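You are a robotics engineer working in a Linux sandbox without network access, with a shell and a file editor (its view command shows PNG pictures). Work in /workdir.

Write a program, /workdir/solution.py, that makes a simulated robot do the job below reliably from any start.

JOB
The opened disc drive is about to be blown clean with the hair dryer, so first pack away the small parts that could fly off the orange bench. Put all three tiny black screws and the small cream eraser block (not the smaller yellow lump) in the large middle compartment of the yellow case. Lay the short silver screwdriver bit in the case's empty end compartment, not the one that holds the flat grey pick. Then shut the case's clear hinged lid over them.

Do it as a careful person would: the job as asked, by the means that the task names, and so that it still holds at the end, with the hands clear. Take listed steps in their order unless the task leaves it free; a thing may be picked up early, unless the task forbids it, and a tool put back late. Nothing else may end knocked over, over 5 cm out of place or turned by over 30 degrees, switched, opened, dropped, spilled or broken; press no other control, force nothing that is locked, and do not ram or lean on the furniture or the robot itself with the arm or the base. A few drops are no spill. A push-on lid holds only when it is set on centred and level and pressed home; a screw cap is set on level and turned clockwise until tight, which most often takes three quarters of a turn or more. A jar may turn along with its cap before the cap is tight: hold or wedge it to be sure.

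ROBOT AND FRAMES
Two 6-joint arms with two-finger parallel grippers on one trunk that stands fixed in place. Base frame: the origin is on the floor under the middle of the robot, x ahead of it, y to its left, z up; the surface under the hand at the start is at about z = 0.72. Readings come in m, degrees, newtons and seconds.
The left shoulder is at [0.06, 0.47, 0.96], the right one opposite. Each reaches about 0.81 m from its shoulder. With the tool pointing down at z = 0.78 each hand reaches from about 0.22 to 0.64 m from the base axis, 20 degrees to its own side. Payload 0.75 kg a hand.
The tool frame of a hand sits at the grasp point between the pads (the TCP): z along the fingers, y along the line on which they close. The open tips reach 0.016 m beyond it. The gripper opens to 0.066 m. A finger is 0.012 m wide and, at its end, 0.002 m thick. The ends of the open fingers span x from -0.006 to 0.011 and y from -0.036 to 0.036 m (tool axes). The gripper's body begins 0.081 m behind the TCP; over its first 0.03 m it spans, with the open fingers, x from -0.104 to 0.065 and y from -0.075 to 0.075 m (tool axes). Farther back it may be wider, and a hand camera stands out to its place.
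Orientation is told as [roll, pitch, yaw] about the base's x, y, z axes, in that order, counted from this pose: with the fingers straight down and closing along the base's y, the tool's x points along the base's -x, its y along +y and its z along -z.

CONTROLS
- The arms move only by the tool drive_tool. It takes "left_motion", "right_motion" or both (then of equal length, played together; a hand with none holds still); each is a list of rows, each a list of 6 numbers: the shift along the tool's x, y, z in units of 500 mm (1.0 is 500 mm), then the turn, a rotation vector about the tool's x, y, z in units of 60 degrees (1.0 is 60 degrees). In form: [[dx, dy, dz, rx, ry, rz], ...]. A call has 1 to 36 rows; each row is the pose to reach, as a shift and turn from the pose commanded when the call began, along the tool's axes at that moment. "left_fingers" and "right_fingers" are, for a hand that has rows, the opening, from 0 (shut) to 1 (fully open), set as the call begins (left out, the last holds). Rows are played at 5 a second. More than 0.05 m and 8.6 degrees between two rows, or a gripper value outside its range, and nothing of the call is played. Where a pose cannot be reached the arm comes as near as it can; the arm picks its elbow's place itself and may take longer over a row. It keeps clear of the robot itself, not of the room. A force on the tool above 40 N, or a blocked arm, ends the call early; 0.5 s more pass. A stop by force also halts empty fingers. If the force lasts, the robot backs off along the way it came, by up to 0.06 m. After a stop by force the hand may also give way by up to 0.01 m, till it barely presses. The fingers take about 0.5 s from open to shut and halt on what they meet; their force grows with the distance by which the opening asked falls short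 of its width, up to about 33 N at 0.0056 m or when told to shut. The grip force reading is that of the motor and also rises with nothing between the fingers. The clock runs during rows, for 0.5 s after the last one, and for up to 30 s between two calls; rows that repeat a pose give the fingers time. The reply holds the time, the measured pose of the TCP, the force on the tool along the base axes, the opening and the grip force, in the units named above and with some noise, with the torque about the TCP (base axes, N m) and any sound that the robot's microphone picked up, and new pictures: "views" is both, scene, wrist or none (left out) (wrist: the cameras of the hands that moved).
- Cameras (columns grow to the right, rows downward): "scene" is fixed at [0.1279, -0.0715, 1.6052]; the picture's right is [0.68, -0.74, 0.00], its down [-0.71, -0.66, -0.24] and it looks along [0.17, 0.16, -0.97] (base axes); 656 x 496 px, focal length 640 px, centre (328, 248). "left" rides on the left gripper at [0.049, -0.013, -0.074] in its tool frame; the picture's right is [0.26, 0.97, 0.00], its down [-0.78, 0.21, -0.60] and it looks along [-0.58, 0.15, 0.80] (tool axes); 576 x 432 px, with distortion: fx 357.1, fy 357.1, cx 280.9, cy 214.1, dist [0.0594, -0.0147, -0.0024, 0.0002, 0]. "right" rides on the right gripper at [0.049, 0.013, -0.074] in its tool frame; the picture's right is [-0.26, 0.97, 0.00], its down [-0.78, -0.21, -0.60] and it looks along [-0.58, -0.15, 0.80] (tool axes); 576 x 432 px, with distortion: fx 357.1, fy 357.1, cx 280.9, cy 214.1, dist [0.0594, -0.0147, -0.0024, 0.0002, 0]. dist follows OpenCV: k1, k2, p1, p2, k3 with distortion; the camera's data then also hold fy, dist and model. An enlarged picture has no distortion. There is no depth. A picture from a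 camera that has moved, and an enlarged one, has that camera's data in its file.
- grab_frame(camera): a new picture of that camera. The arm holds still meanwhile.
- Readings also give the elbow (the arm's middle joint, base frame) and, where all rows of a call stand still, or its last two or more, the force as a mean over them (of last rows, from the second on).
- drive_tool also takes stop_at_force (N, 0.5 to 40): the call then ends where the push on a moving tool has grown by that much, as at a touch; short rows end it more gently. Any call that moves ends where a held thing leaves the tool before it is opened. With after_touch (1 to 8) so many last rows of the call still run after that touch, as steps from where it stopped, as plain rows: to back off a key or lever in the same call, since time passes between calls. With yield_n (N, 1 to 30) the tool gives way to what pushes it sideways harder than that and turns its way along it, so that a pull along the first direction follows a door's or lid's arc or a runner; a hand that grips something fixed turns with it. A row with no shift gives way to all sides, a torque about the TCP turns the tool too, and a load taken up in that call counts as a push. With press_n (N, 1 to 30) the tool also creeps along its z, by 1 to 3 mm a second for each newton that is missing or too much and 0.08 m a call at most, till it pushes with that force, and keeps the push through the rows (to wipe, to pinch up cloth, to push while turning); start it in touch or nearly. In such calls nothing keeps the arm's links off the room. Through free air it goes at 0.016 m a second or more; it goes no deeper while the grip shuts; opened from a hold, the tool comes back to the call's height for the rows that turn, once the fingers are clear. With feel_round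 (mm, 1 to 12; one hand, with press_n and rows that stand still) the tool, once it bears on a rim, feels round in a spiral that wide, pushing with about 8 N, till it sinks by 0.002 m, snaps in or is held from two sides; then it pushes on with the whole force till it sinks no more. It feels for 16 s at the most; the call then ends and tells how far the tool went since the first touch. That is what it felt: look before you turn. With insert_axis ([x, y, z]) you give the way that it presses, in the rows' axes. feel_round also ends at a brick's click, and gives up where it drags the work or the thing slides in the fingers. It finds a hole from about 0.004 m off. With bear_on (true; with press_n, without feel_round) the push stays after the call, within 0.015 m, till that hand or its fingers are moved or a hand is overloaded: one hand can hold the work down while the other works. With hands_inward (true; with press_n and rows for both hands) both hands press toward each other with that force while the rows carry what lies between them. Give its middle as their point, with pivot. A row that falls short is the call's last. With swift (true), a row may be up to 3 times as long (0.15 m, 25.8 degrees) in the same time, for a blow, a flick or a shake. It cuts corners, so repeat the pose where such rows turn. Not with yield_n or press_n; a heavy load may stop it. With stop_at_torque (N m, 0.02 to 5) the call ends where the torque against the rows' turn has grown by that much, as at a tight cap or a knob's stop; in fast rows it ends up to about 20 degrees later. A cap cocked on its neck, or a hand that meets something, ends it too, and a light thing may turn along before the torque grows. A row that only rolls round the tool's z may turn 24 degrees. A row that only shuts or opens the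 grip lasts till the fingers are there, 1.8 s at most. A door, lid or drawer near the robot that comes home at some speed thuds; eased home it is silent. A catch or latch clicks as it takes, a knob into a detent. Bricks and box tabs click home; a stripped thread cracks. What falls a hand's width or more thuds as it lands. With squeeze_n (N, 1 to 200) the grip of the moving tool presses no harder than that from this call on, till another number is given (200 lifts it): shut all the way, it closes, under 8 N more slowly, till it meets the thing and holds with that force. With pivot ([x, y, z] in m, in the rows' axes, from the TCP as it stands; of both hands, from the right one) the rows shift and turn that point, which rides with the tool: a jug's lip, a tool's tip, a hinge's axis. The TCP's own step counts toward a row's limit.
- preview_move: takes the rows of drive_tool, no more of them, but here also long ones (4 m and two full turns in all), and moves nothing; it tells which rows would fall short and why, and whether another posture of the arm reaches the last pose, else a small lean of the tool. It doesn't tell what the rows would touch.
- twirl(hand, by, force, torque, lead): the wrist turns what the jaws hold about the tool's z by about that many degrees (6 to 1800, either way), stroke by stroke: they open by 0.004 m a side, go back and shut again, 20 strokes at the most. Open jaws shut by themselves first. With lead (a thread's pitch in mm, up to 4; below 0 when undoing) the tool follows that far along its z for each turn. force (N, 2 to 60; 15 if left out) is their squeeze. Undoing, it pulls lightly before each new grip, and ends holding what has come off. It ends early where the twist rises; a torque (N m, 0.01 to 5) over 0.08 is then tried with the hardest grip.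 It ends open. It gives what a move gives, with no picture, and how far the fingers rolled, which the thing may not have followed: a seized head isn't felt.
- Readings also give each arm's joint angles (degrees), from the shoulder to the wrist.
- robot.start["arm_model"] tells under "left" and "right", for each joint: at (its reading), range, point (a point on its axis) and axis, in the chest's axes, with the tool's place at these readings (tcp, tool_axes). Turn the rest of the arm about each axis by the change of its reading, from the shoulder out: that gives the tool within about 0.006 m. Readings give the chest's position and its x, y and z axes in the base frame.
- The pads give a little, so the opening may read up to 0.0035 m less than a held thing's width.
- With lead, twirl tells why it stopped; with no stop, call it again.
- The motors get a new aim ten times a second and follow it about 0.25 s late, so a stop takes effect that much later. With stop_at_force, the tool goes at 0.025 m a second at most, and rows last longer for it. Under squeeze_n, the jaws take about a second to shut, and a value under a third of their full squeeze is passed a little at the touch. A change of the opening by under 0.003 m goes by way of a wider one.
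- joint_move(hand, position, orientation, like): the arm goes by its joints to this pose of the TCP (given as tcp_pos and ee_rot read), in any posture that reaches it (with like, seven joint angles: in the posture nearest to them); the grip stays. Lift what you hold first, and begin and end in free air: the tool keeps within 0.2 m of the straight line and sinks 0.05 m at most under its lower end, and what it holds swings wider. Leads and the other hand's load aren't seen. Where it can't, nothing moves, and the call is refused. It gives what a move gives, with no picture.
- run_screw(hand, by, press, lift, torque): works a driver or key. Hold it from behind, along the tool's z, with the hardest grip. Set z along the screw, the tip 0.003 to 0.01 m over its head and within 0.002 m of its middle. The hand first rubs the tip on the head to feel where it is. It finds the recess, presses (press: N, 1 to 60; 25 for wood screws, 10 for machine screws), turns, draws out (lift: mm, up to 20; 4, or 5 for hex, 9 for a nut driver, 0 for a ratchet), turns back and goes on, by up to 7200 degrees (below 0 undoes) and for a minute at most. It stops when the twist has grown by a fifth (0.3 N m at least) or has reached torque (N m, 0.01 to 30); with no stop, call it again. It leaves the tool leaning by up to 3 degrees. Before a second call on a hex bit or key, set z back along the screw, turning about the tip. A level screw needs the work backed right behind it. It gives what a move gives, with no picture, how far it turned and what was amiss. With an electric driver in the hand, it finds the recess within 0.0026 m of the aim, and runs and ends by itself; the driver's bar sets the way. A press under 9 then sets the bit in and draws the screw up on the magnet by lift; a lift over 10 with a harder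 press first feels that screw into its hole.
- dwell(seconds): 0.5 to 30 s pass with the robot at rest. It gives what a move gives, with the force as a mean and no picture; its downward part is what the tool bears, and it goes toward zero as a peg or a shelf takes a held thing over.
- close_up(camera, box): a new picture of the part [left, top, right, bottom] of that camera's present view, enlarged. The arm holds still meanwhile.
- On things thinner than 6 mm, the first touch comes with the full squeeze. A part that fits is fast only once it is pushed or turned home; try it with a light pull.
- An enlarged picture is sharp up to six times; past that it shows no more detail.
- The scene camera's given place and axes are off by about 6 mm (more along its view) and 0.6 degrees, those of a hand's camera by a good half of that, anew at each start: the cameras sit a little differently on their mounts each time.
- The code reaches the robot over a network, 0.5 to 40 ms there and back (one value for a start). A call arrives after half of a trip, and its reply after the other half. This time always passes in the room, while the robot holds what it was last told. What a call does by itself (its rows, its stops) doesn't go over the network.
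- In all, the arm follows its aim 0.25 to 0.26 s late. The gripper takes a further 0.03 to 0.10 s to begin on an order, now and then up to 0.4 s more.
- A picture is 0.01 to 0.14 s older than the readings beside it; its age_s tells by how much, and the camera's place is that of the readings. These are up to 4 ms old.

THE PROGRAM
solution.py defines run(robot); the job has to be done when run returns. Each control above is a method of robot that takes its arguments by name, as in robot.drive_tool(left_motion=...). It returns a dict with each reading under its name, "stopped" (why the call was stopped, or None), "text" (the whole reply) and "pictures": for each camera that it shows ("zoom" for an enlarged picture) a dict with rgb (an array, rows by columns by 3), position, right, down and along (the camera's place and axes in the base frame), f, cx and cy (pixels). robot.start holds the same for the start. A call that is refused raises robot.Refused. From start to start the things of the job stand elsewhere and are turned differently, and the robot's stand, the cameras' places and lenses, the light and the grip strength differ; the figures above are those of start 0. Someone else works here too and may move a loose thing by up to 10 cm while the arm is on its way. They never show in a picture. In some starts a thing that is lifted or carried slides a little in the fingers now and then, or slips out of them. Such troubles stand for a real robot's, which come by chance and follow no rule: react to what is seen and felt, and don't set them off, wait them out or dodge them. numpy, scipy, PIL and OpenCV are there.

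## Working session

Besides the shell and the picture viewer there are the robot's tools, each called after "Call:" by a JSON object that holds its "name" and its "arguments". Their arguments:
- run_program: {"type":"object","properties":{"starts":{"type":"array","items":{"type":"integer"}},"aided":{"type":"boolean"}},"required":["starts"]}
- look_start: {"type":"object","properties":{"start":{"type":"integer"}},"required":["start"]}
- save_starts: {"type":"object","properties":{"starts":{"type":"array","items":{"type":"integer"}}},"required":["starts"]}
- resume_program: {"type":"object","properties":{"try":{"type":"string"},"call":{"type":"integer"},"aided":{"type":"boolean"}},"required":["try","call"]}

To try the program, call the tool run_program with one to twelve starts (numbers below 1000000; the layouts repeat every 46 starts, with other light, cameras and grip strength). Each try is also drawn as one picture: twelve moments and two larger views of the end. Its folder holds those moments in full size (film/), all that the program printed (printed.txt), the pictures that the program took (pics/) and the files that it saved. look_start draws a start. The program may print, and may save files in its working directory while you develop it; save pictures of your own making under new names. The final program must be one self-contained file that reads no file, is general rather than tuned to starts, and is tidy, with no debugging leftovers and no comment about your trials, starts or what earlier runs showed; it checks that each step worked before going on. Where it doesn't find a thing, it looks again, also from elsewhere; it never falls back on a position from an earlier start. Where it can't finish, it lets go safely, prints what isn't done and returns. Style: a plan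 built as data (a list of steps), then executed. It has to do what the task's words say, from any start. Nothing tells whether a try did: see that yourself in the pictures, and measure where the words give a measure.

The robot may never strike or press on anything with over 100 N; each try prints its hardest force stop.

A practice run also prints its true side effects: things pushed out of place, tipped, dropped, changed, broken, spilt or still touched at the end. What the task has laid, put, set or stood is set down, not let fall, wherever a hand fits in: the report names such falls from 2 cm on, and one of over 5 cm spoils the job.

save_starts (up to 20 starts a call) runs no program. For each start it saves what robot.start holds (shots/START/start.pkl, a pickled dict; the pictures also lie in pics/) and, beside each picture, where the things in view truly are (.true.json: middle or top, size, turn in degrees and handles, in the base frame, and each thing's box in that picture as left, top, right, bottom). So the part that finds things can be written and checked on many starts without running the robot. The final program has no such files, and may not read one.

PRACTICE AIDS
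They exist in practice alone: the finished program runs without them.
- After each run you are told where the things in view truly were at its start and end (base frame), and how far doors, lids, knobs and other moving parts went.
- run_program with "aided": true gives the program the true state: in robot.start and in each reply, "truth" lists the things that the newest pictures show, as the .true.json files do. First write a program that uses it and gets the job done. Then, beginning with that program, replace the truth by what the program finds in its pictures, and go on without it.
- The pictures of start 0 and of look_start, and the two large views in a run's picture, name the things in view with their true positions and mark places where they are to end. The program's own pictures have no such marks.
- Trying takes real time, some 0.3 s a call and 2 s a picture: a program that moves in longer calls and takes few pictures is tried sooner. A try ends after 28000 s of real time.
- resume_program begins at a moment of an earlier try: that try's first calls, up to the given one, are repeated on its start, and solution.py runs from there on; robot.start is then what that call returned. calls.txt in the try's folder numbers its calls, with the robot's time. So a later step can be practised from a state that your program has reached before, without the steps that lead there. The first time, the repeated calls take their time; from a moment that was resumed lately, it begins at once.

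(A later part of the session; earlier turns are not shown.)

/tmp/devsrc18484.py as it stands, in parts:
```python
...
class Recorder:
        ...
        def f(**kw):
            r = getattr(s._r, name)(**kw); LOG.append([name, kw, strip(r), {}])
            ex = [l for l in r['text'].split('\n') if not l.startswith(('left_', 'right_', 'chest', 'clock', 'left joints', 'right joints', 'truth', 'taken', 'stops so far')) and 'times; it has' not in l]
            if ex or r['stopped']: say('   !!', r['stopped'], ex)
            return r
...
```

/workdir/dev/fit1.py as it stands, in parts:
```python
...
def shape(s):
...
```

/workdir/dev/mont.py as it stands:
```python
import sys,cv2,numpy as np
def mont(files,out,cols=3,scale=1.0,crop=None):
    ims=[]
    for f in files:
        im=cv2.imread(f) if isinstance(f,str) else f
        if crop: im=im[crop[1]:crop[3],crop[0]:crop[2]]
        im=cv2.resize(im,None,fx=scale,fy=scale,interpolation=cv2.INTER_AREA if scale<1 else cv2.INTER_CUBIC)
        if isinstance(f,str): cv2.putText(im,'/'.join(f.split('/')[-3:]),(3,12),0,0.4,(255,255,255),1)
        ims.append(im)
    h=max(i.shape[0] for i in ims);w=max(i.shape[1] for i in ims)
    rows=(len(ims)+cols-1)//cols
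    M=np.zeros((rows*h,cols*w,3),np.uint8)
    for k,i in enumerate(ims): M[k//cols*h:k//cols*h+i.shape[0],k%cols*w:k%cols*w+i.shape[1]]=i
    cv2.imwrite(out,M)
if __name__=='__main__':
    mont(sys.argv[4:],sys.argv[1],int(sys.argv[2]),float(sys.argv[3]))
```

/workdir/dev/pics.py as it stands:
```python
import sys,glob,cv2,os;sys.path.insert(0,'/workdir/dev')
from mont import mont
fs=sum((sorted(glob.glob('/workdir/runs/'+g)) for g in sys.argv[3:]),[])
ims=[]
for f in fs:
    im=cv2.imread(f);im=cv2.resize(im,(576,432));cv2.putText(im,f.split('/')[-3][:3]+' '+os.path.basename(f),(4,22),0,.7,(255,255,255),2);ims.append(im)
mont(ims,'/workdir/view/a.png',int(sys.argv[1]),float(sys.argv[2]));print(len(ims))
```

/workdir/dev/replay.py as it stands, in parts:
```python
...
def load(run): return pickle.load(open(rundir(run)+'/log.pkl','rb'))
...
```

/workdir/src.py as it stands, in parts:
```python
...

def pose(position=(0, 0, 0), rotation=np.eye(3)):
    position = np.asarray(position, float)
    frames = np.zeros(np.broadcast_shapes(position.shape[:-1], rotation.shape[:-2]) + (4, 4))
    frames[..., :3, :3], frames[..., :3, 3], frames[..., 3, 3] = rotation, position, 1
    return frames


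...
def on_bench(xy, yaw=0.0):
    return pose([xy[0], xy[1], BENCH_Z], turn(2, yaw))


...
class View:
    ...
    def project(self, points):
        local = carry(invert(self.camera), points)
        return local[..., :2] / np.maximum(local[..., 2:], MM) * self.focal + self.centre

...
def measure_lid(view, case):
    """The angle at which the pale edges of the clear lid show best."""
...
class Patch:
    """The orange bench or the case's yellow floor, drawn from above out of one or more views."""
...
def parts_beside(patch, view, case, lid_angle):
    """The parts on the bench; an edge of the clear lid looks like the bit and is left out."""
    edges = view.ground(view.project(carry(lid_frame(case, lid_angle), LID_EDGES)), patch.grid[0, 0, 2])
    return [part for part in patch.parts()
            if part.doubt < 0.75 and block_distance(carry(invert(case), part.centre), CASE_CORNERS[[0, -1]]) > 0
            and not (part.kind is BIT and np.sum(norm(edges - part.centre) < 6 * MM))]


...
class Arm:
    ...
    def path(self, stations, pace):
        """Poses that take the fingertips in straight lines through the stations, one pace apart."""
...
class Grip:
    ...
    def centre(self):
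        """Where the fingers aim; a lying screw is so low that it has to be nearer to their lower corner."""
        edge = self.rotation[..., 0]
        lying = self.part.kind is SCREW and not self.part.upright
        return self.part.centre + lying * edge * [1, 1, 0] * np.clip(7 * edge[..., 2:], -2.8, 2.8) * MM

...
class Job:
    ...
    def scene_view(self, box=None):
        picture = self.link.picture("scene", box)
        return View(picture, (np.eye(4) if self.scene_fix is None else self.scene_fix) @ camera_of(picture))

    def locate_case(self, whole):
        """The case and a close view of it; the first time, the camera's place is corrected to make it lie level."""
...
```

View /workdir/view/a.png

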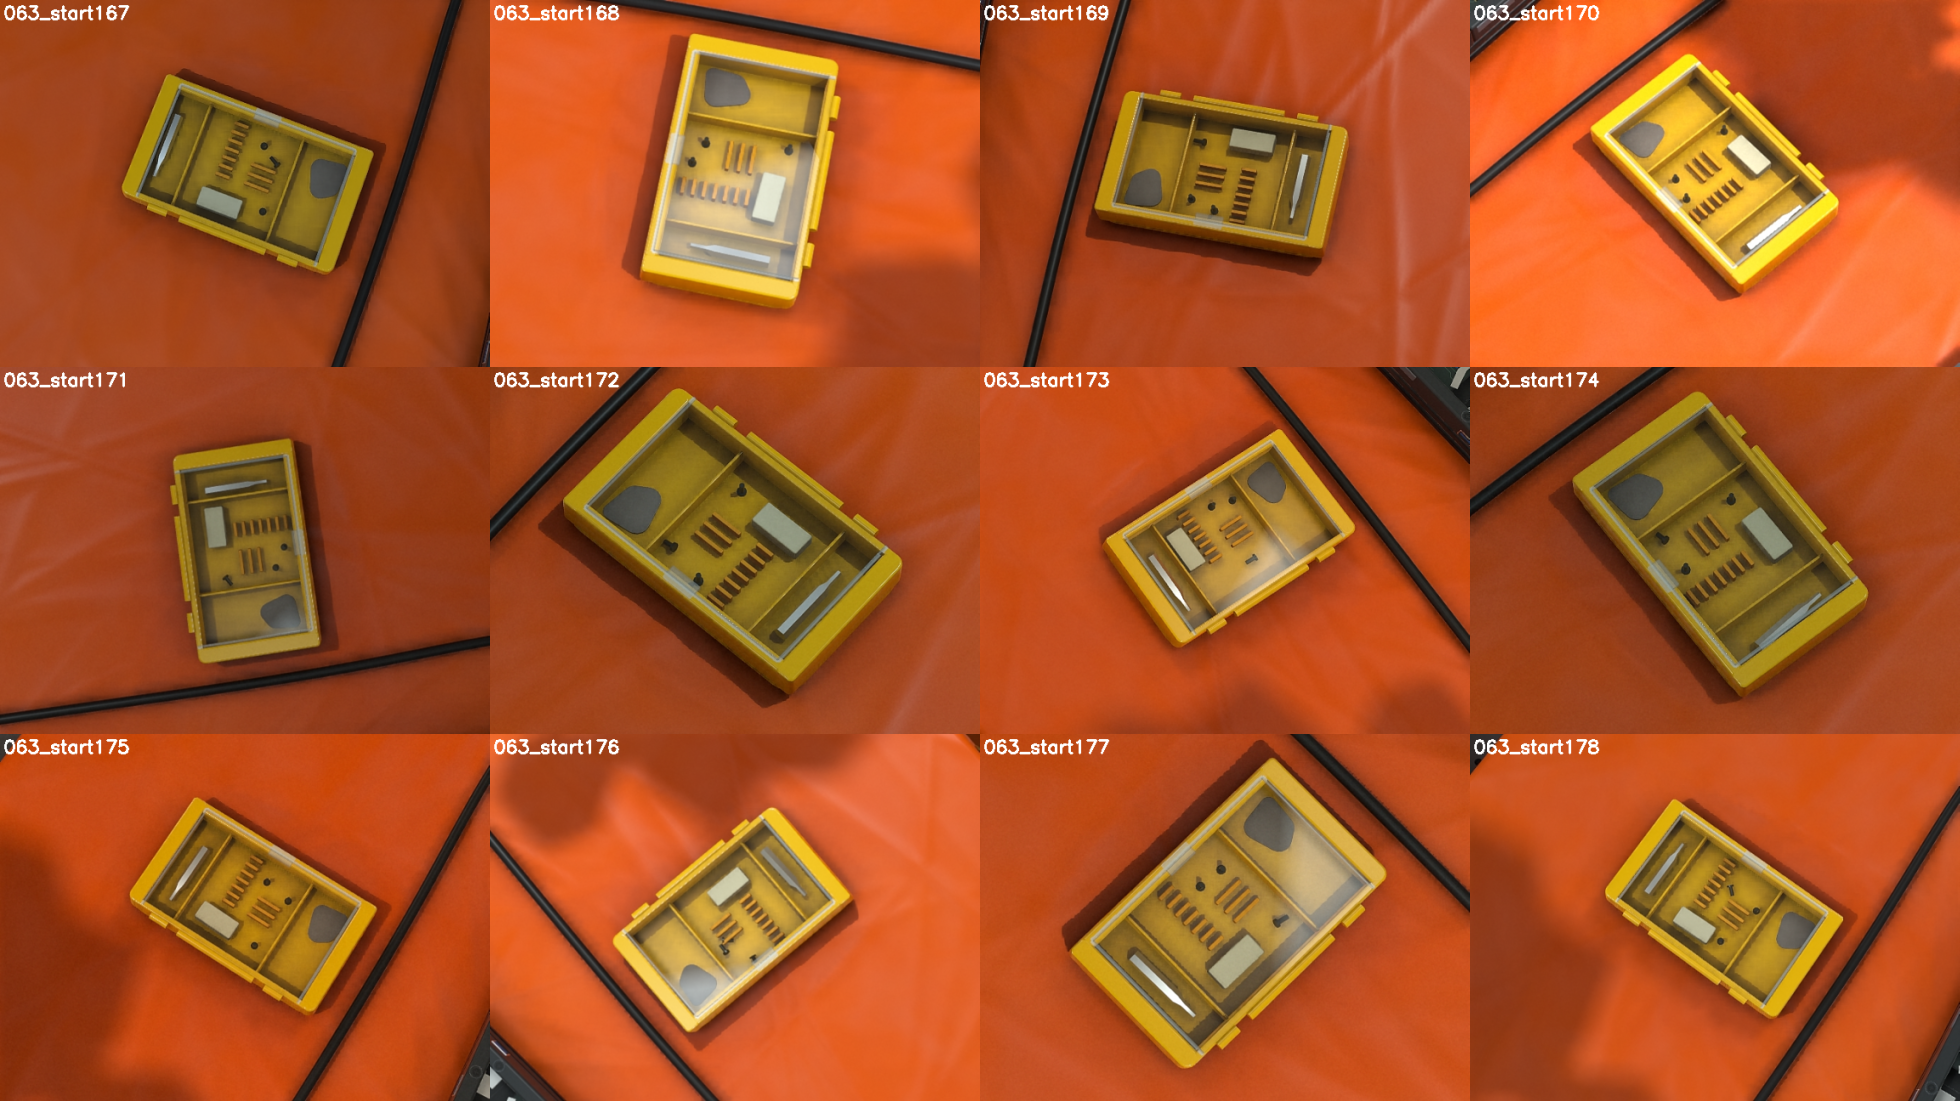

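```bash
cd /workdir && cat > /tmp/v.py <<'EOF'
import sys,glob,cv2,os;sys.path.insert(0,'/workdir/dev')
from mont import mont
fs=sorted(glob.glob('/workdir/runs/063_start176/pics/*.png'))
ims=[]
for k in [i for i,f in enumerate(fs) if f.endswith('_scene.png')][-8:]:
    im=cv2.imread(fs[k+1])[60:430,120:540];im=cv2.resize(im,(576,500),interpolation=cv2.INTER_CUBIC);cv2.putText(im,os.path.basename(fs[k+1]),(4,22),0,.7,(255,255,255),2);ims.append(im)
mont(ims,'/workdir/view/a.png',4,0.85)
print([os.path.basename(f)[:-4] for f in fs])
EOF
python /tmp/v.py
```

```text
['000_left', '000_right', '000_scene', '004_scene', '005_zoom', '006_zoom', '007_zoom', '008_zoom', '009_zoom', '010_zoom', '011_zoom', '012_zoom', '013_zoom', '014_zoom', '017_zoom', '019_zoom', '022_zoom', '025_zoom', '027_zoom', '030_zoom', '032_scene', '033_zoom', '036_zoom', '038_zoom', '041_zoom', '043_zoom', '046_zoom', '048_zoom', '051_scene', '052_zoom', '056_zoom', '093_zoom', '103_scene', '104_zoom', '105_zoom', '106_zoom', '107_zoom', '108_zoom', '109_zoom', '110_zoom', '111_zoom', '112_zoom', '113_zoom', '117_zoom', '148_zoom', '161_scene', '162_zoom', '163_zoom', '164_zoom', '165_zoom', '166_zoom', '167_zoom', '168_zoom', '169_zoom', '170_zoom', '171_zoom', '173_zoom', '176_zoom', '178_zoom', '180_scene', '181_zoom', '182_zoom', '183_zoom', '184_zoom', '185_zoom', '186_zoom', '187_zoom', '188_zoom', '189_zoom', '190_zoom', '193_zoom', '227_zoom', '236_scene', '237_zoom', '238_zoom', '239_zoom', '240_zoom', '241_zoom', '242_zoom', '243_zoom', '244_zoom', '245_zoom', '246_zoom', '249_zoom', '258_zoom', '266_scene', '267_zoom', '268_zoom', '269_zoom', '270_zoom', '271_zoom', '272_zoom', '273_zoom', '274_zoom', '275_zoom', '276_zoom', '279_zoom', '290_zoom', '299_scene', '300_zoom', '301_zoom', '302_zoom',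 '303_zoom', '304_zoom', '305_zoom', '306_zoom', '307_zoom', '308_zoom', '309_zoom', '318_scene', '319_zoom', '320_zoom', '321_zoom', '322_zoom', '323_zoom', '324_zoom', '325_zoom', '326_zoom', '327_zoom', '328_zoom']
```

View /workdir/view/a.png

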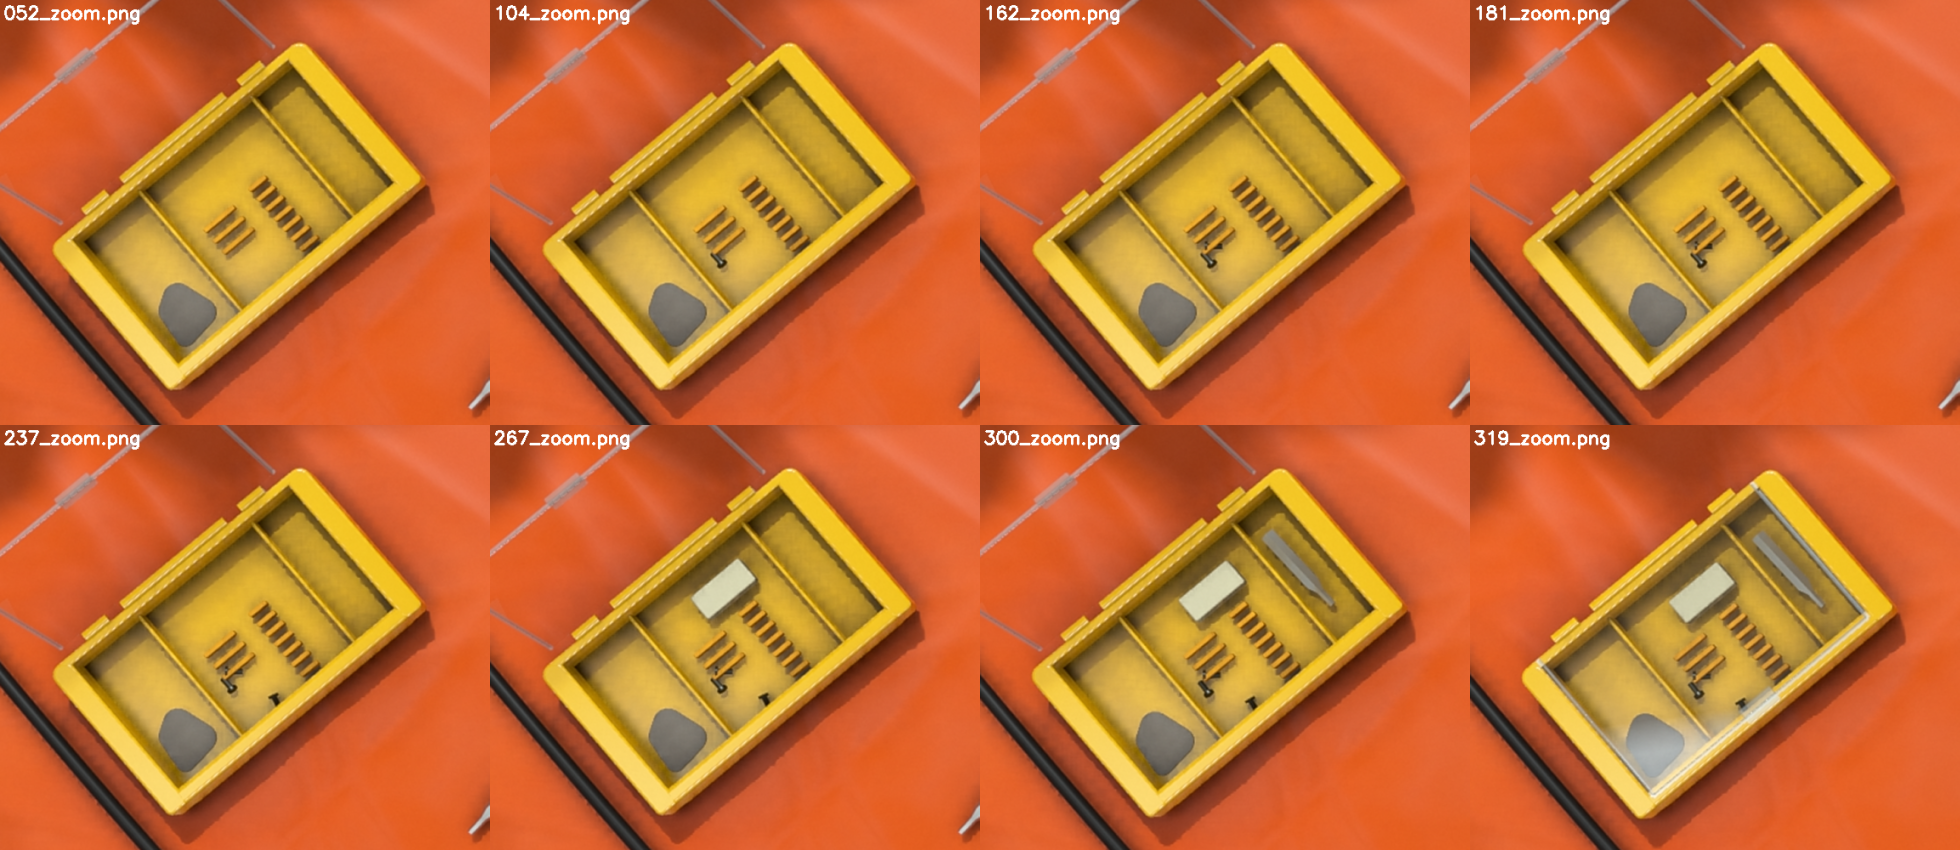

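```bash
cd /workdir && python dev/pics.py 3 1.1 '063_start176/pics/17[368]_zoom.png' '063_start176/pics/148_zoom.png' '063_start176/pics/227_zoom.png' '063_start176/pics/258_zoom.png'
```

```text
6
```

View /workdir/view/a.png

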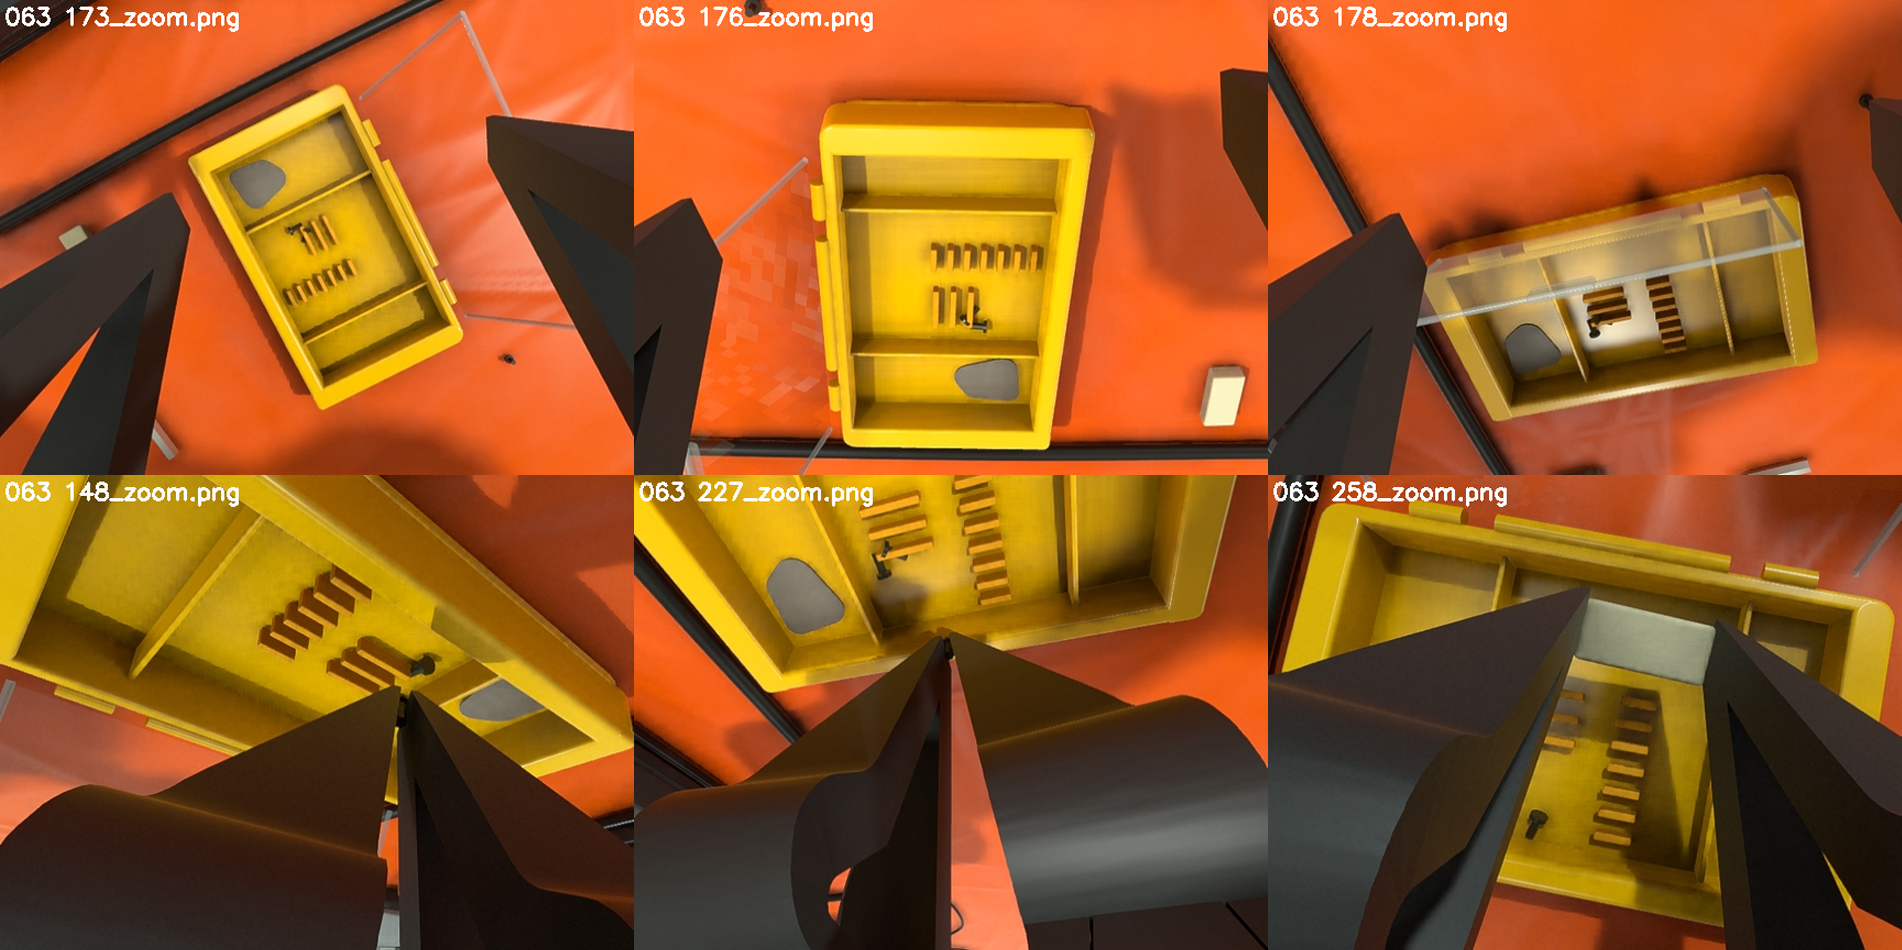

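```bash
cd /workdir && cat > dev/handpics.py <<'EOF'
"""handpics.py cols scale run...: the hand cameras' pictures after calibration"""
import sys,glob,cv2,os,json;sys.path.insert(0,'/workdir/dev')
from mont import mont
ims=[]
for run in sys.argv[3:]:
    fs=sorted(glob.glob(f'/workdir/runs/{run}/pics/*_zoom.png'))
    fs=[f for f in fs if json.load(open(f[:-3]+'json'))['position'][2]<0.885]
    for f in fs:
        im=cv2.resize(cv2.imread(f),(576,432));cv2.putText(im,run[-3:]+' '+os.path.basename(f)[:3],(4,32),0,1.1,(255,255,255),2);ims.append(im)
        print(run,os.path.basename(f),json.load(open(f[:-3]+'json'))['position'])
mont(ims,'/workdir/view/a.png',int(sys.argv[1]),float(sys.argv[2]))
EOF
python dev/handpics.py 6 0.5 063_start175 063_start177
```

```text
063_start175 060_zoom.png [0.6965, 0.4662, 0.8557]
063_start175 079_zoom.png [0.4384, 0.2197, 0.8505]
063_start175 117_zoom.png [0.4405, 0.0138, 0.8052]
063_start175 144_zoom.png [0.4748, 0.0052, 0.8572]
063_start175 175_zoom.png [0.4964, -0.0298, 0.8523]
063_start175 197_zoom.png [0.4568, -0.3023, 0.8526]
063_start175 234_zoom.png [0.4361, -0.0771, 0.8333]
063_start175 255_zoom.png [0.4507, 0.0396, 0.8604]
063_start175 271_zoom.png [0.4915, -0.1004, 0.8501]
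063_start175 292_zoom.png [0.3176, 0.0037, 0.833]
063_start175 303_zoom.png [0.4216, -0.127, 0.8384]
063_start177 058_zoom.png [0.6429, -0.2032, 0.8505]
063_start177 109_zoom.png [0.5158, -0.0156, 0.8472]
063_start177 137_zoom.png [0.3534, 0.1597, 0.8507]
063_start177 167_zoom.png [0.421, 0.0326, 0.8199]
063_start177 189_zoom.png [0.3081, -0.0225, 0.8461]
063_start177 252_zoom.png [0.3067, 0.0415, 0.8496]
063_start177 280_zoom.png [0.4535, -0.0667, 0.816]
063_start177 303_zoom.png [0.265, 0.0517, 0.8265]
063_start177 313_zoom.png [0.4402, -0.0799, 0.8239]
063_start177 336_zoom.png [0.3141, -0.0999, 0.8499]
063_start177 346_zoom.png [0.4804, -0.1066, 0.8397]
```

View /workdir/view/a.png

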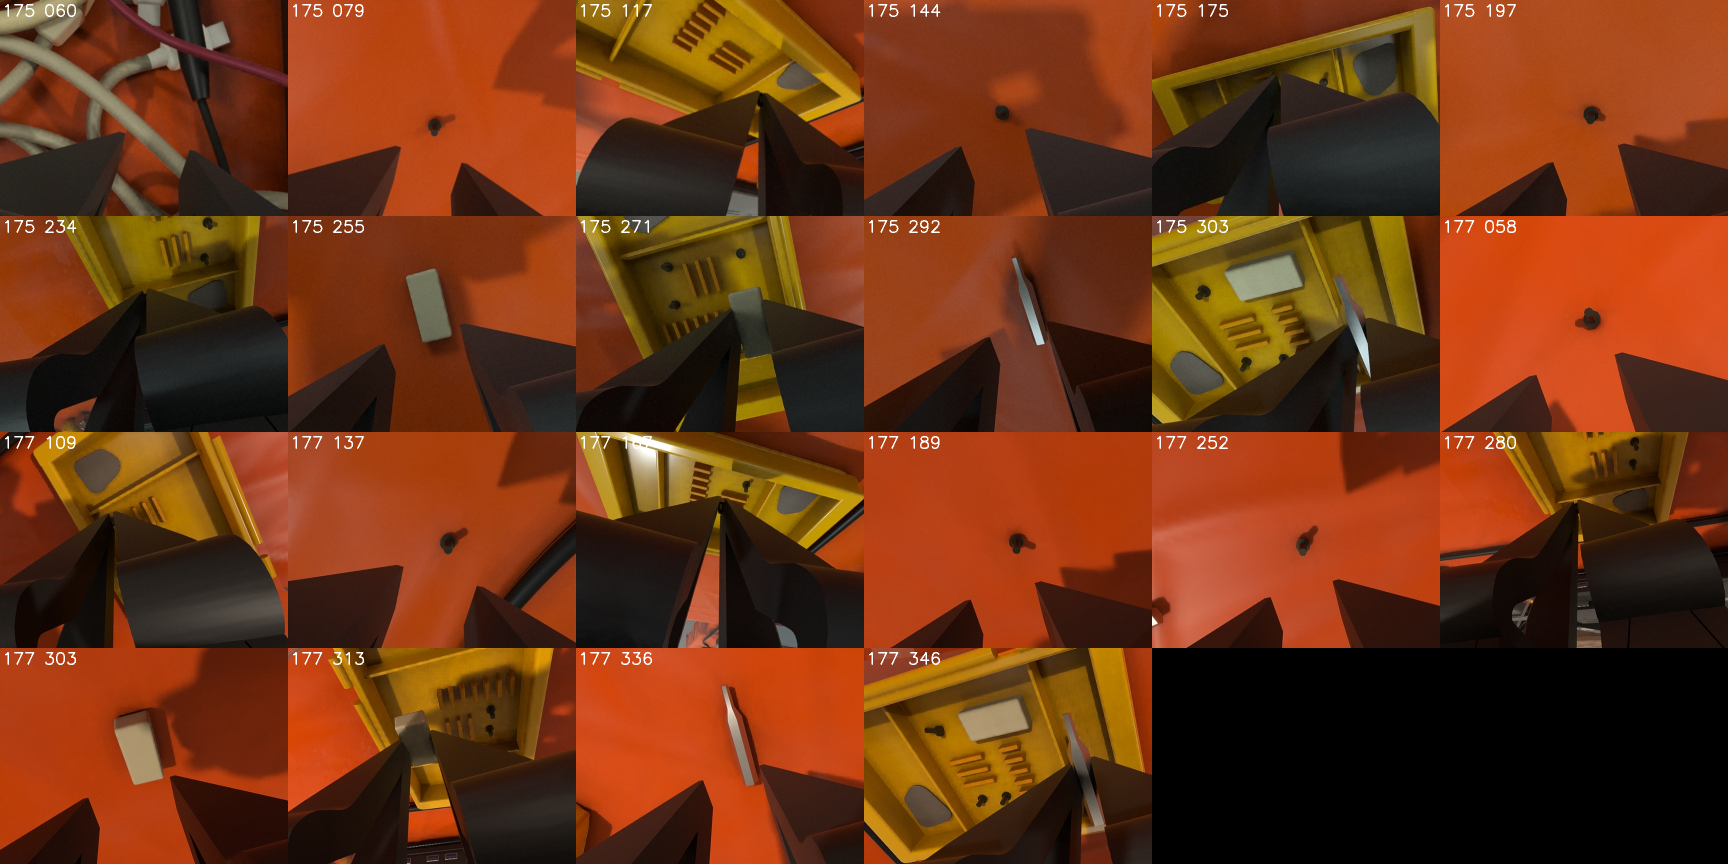

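```bash
cd /workdir && cat dev/replay.py dev/surveys.py; ls dev; cat > dev/resurvey.py <<'EOF'
"""Replay surveys of a final-build run from its saved pictures."""
import sys,glob,cv2,os,json,importlib.util,numpy as np
def module(path='/workdir/src.py'):
    spec=importlib.util.spec_from_file_location('m',path);m=importlib.util.module_from_spec(spec);sys.modules['m']=m;spec.loader.exec_module(m);return m
def pic(f):
    d=json.load(open(f[:-3]+'json'));d['rgb']=cv2.imread(f)[...,::-1].copy();return d
def surveys(m,run):
    fs=sorted(glob.glob(run+'/pics/*.png'))
    job=m.Job.__new__(m.Job);job.scene_fix=None
    place=None
    for k,f in enumerate(fs):
        if not f.endswith('_scene.png') or os.path.basename(f).startswith('000'): continue
        place=json.load(open(f[:-3]+'json'))['position']
        seq=[f]
        for g in fs[k+1:]:
            if g.endswith('_scene.png') or json.load(open(g[:-3]+'json'))['position']!=place: break
            seq.append(g)
        if len(seq)<5: continue
        it=iter(seq)
        class L:
            def picture(s,c,box=None): return pic(next(it))
        job.link=L()
        whole=job.scene_view();case,close=job.locate_case(whole);lid=job.scene_view()
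        views=[job.scene_view() for _ in seq[3:]]
        patch=m.Patch(views,m.on_bench(m.WORK_MIDDLE),*m.WORK_HALF,0.5*m.MM)
        ang=m.measure_lid(lid,case)
        yield os.path.basename(f),whole,case,close,patch,ang,views
if __name__=='__main__':
    m=module()
    for name,whole,case,close,patch,ang,views in surveys(m,'/workdir/runs/'+sys.argv[1]):
        print(name,[(p.kind.name,p.centre[:2].round(3).tolist(),round(float(p.doubt),2)) for p in m.parts_beside(patch,whole,case,ang)])
EOF
python dev/resurvey.py 063_start175
```

```text
"""load(run) -> log with pictures; module(extra) -> program namespace with dev hooks; Replay(run) -> robot feeding logged replies"""
import pickle,glob,cv2,numpy as np,types,sys,os
def rundir(run): return sorted(glob.glob(f'/workdir/runs/{run}'))[0] if not run.startswith('/') else run
def picture(run,i,c,L):
    p=dict(L[i][2]['pictures'][c]);p['rgb']=cv2.imread(picfile(run,i,c,L))[...,::-1].copy();return p
def picfile(run,i,c,L): return sorted(glob.glob(f'{rundir(run)}/pics/*_{c}.png'),key=lambda f:int(os.path.basename(f).split('_')[0]))[sum(c in e[2]['pictures'] for e in L[:i])]
def load(run): return pickle.load(open(rundir(run)+'/log.pkl','rb'))
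def module(*extra,wrap=True):
    src=''.join(open(f).read() for f in sorted(glob.glob('/workdir/parts/*.py')))+(open('/workdir/dev/wrap.py').read() if wrap else '')+''.join(open(e).read() for e in extra)
    fn=f'/tmp/devsrc{os.getpid()}.py';open(fn,'w').write(src);m=types.ModuleType('devsrc');sys.modules['devsrc']=m;exec(compile(src,fn,'exec'),m.__dict__);return m
class End(BaseException): pass
class Replay:
    class Refused(Exception): pass
    def __init__(s,run,until=None):
        s.run=run;s.L=load(run);s.i=0;s.until=until or len(s.L)-1;s.start=s.reply(0)
    def reply(s,i):
        r=dict(s.L[i][2]);r['pictures']={c:picture(s.run,i,c,s.L) for c in r['pictures']};return r
    def __getattr__(s,name):
        def f(**kw):
            s.i+=1
            if s.i>s.until or s.L[s.i][0]!=name: raise End(s.i,name)
            return s.reply(s.i)
        return f
def view(m,run,i,L):
    c=next(iter(L[i][2]['pictures']));x=L[i][3];v=m.View(picture(run,i,c,L),x['camera'])
    if 'tool' in x: v.hide_fingers(x['tool'],x['gap'])
    return v
"""surveys(run) yields (index, case, views, whole) of each logged survey"""
from replay import *
def surveys(m,run):
    L=load(run);views=[]
    for i,e in enumerate(L):
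        x=e[3]
        if 'camera' in x and 'tool' not in x:
            if e[0]=='grab_frame': views=[]
            views.append(i)
        if 'fix' in x:
            V=[]
            for k in views:
                p=picture(run,k,next(iter(L[k][2]['pictures'])),L);V.append(m.View(p,x['fix']@m.camera_of(p)))
            yield i,x['case'],V,[L[k][3].get('by') for k in views]
base0.py
build.sh
calls.py
dbg.py
e1.py
e2.py
e3.py
end.py
fails.py
fake.py
final_end.py
fit1.py
fit2.py
fit3.py
fit4.py
fit5.py
g1.py
g10.py
g11.py
g12.py
g13.py
g14.py
g15.py
g16.py
g17.py
g18.py
g19.py
g2.py
g20.py
g21.py
g22.py
g23.py
g24.py
g3.py
g4.py
g5.py
g6.py
g7.py
g8.py
g9.py
good_dev_041.py
handpics.py
k1.py
kin0.py
lagfit.py
last_build.py
lids.py
ls.py
ls2.py
mont.py
moves.py
parts_041
parts_046
parts_052
parts_055
parts_057
parts_059
parts_062
pics.py
plot.py
ps.py
q.py
raw.py
rect.py
replay.py
show.py
solution_063.py
spot.py
sub.py
surveys.py
t_again.py
t_area.py
t_cal.py
t_cams.py
t_cand.py
t_creep.py
t_dark.py
t_dir.py
t_div.py
t_drift.py
t_fa.py
t_first.py
t_flip.py
t_flip0.py
t_force.py
t_fs.py
t_g10.py
t_g11.py
t_g13.py
t_g13p.py
t_g14.py
t_g15.py
t_g16.py
t_g17.py
t_g17b.py
t_g18.py
t_g20.py
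t_g21.py
t_g21b.py
t_g21c.py
t_g22.py
t_g6.py
t_g8.py
t_hold.py
t_in.py
t_jam.py
t_land.py
t_lat.py
t_lid.py
t_lid2.py
t_nip.py
t_open.py
t_opt.py
t_plan.py
t_plan2.py
t_poke.py
t_ps.py
t_scr.py
t_shift.py
t_sv.py
t_touch.py
t_try.py
t_whole.py
unused.py
wrap.py
x1.py
x2.py
x3.py
004_scene.png [('screw', [0.502, -0.316], 0.27), ('screw', [0.659, -0.218], 0.34), ('screw', [0.487, 0.033], 0.22), ('screw', [0.478, 0.181], 0.15), ('screw', [0.718, 0.434], 0.11), ('eraser', [0.438, 0.049], 0.07), ('bit', [0.345, 0.079], 0.02)]
064_scene.png [('screw', [0.502, -0.316], 0.26), ('screw', [0.659, -0.218], 0.34), ('screw', [0.487, 0.033], 0.22), ('screw', [0.478, 0.181], 0.15), ('screw', [0.718, 0.434], 0.1), ('eraser', [0.438, 0.049], 0.07), ('bit', [0.345, 0.079], 0.02)]
130_scene.png [('screw', [0.502, -0.316], 0.26), ('screw', [0.659, -0.217], 0.34), ('screw', [0.487, 0.033], 0.23), ('screw', [0.718, 0.434], 0.11), ('eraser', [0.438, 0.049], 0.07), ('bit', [0.345, 0.079], 0.02)]
184_scene.png [('screw', [0.502, -0.316], 0.27), ('screw', [0.659, -0.218], 0.32), ('screw', [0.718, 0.434], 0.1), ('bit', [0.233, -0.459], 0.16), ('eraser', [0.438, 0.049], 0.07), ('bit', [0.345, 0.079], 0.02)]
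242_scene.png [('screw', [0.659, -0.218], 0.35), ('screw', [0.706, 0.298], 0.7), ('screw', [0.718, 0.434], 0.1), ('eraser', [0.438, 0.049], 0.07), ('bit', [0.345, 0.079], 0.03)]
279_scene.png [('screw', [0.659, -0.218], 0.34), ('screw', [0.718, 0.434], 0.09), ('bit', [0.345, 0.079], 0.02)]
311_scene.png [('screw', [0.659, -0.218], 0.34), ('screw', [0.718, 0.434], 0.11)]
330_scene.png [('screw', [0.659, -0.218], 0.34), ('screw', [0.718, 0.434], 0.09)]
```

```bash
cd /workdir && cat > /tmp/v.py <<'EOF'
import sys;sys.path.insert(0,'/workdir/dev')
from resurvey import *
from mont import mont
m=module()
name,whole,case,close,patch,ang,views=next(surveys(m,'/workdir/runs/063_start175'))
p=np.array([0.718,0.434,0.7235])
ims=[]
w=np.ascontiguousarray(whole.rgb[...,::-1].astype(np.uint8));cv2.circle(w,tuple(whole.project(p).astype(int)),12,(0,255,0),1);ims.append(w)
for v in views:
    q=v.project(p)
    if 0<q[0]<v.rgb.shape[1] and 0<q[1]<v.rgb.shape[0]:
        w=np.ascontiguousarray(v.rgb[...,::-1].astype(np.uint8));cv2.circle(w,tuple(q.astype(int)),25,(0,255,0),1);ims.append(cv2.resize(w,ims[0].shape[1::-1]))
mont(ims,'/workdir/view/a.png',3,1)
EOF
python /tmp/v.py; cat dev/t_area.py | head -30; cat dev/t_cand.py | head -40
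```

```text
import sys;sys.path.insert(0,'/workdir/dev')
from replay import *
from mont import mont
m=module(wrap=False);MM=m.MM;R=[];ims=[]
orig=m.Patch.part
def part(s,kind,cells,xy,yaw,doubt):
    p=orig(s,kind,cells,xy,yaw,doubt);p.area=len(cells[0])*s.step**2/MM**2;p.len=m.bounding_rectangle(s.grid[cells])[1]/MM;return p
m.Patch.part=part
for run in sorted(sum((glob.glob('/workdir/runs/'+a) for a in sys.argv[1:]),[])):
    L=load(run);T=open(run+'/dev.txt').read().split('\n');fix=None
    held=[int(l.split()[0]) for l in T if 'holds' in l and float(l.split()[2])<.0035 and int(l.split()[-1])<29]
    for i,e in enumerate(L):
        if 'fix' not in e[3] or any(l.startswith(f'{i} survey') and int(l.split('lid ')[1].split()[0])<30 for l in T): continue
        k=max(k for k in range(i) if L[k][3].get('by')=='locate_case');p=picture(run,k,'zoom',L);v=m.View(p,e[3]['fix']@m.camera_of(p));case=e[3]['case']
        ps=[p for p in m.Patch([v], case, 57 * MM, 34 * MM, 0.25 * MM, in_case=True).screws() if -35.5*MM<m.carry(m.invert(case),p.centre)[0]<23.5*MM]
        n=min(3,sum(h<i for h in held));R+=[(p.area,p.len) for p in ps if len(ps)==n]
        if len(ps)!=n:
            print(os.path.basename(run),i,n,[(round(p.area),round(p.len,1)) for p in ps])
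            im=np.ascontiguousarray(v.sample(m.carry(case,m.plane_grid(.04,.04,.00033,.0065)))[0][::-1,:,::-1].astype(np.uint8));cv2.putText(im,f'{os.path.basename(run)} {i}',(3,12),0,.45,(0,0,255));ims.append(im)
print(len(R),np.percentile(R,[0,5,50,95,99,100],axis=0).T.round(1));mont(ims,'/workdir/view/a.png',6,1)
"""distinct candidates over all surveys of each run that were never gripped"""
import sys;sys.path.insert(0,'/workdir/dev')
from replay import *
from surveys import surveys
m=module()
for run in sorted(sum([glob.glob('/workdir/runs/'+g) for g in sys.argv[1:]],[])):
    L=load(run);T=[e[3]['centre'] for e in L if 'kind' in e[3]];F=[];n=0
    for i,case,views,by in list(surveys(m,run))[:-1:2]:
        p=m.Patch(views[3:],m.on_bench(m.WORK_MIDDLE),*m.WORK_HALF,.0005);ps=m.parts_beside(p,views[0],case,110*m.DEG);n+=1
        if n==1: first=''.join(q.kind.name[0] for q in ps if any(m.norm(q.centre-c)<.012 for c in T))
        for q in ps:
            if any(m.norm(q.centre-c)<.012 for c in T): continue
            for f in F:
                if f[0].matches(q): f.append(q);break
            else: F.append([q])
    print(os.path.basename(run)[9:],first,n,*['%s(%d,%d|%.2f)x%d'%(f[0].kind.name[0],*m.carry(m.invert(case),f[0].centre)[:2]*1000,min(q.doubt for q in f),len(f)) for f in F],flush=True)
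```

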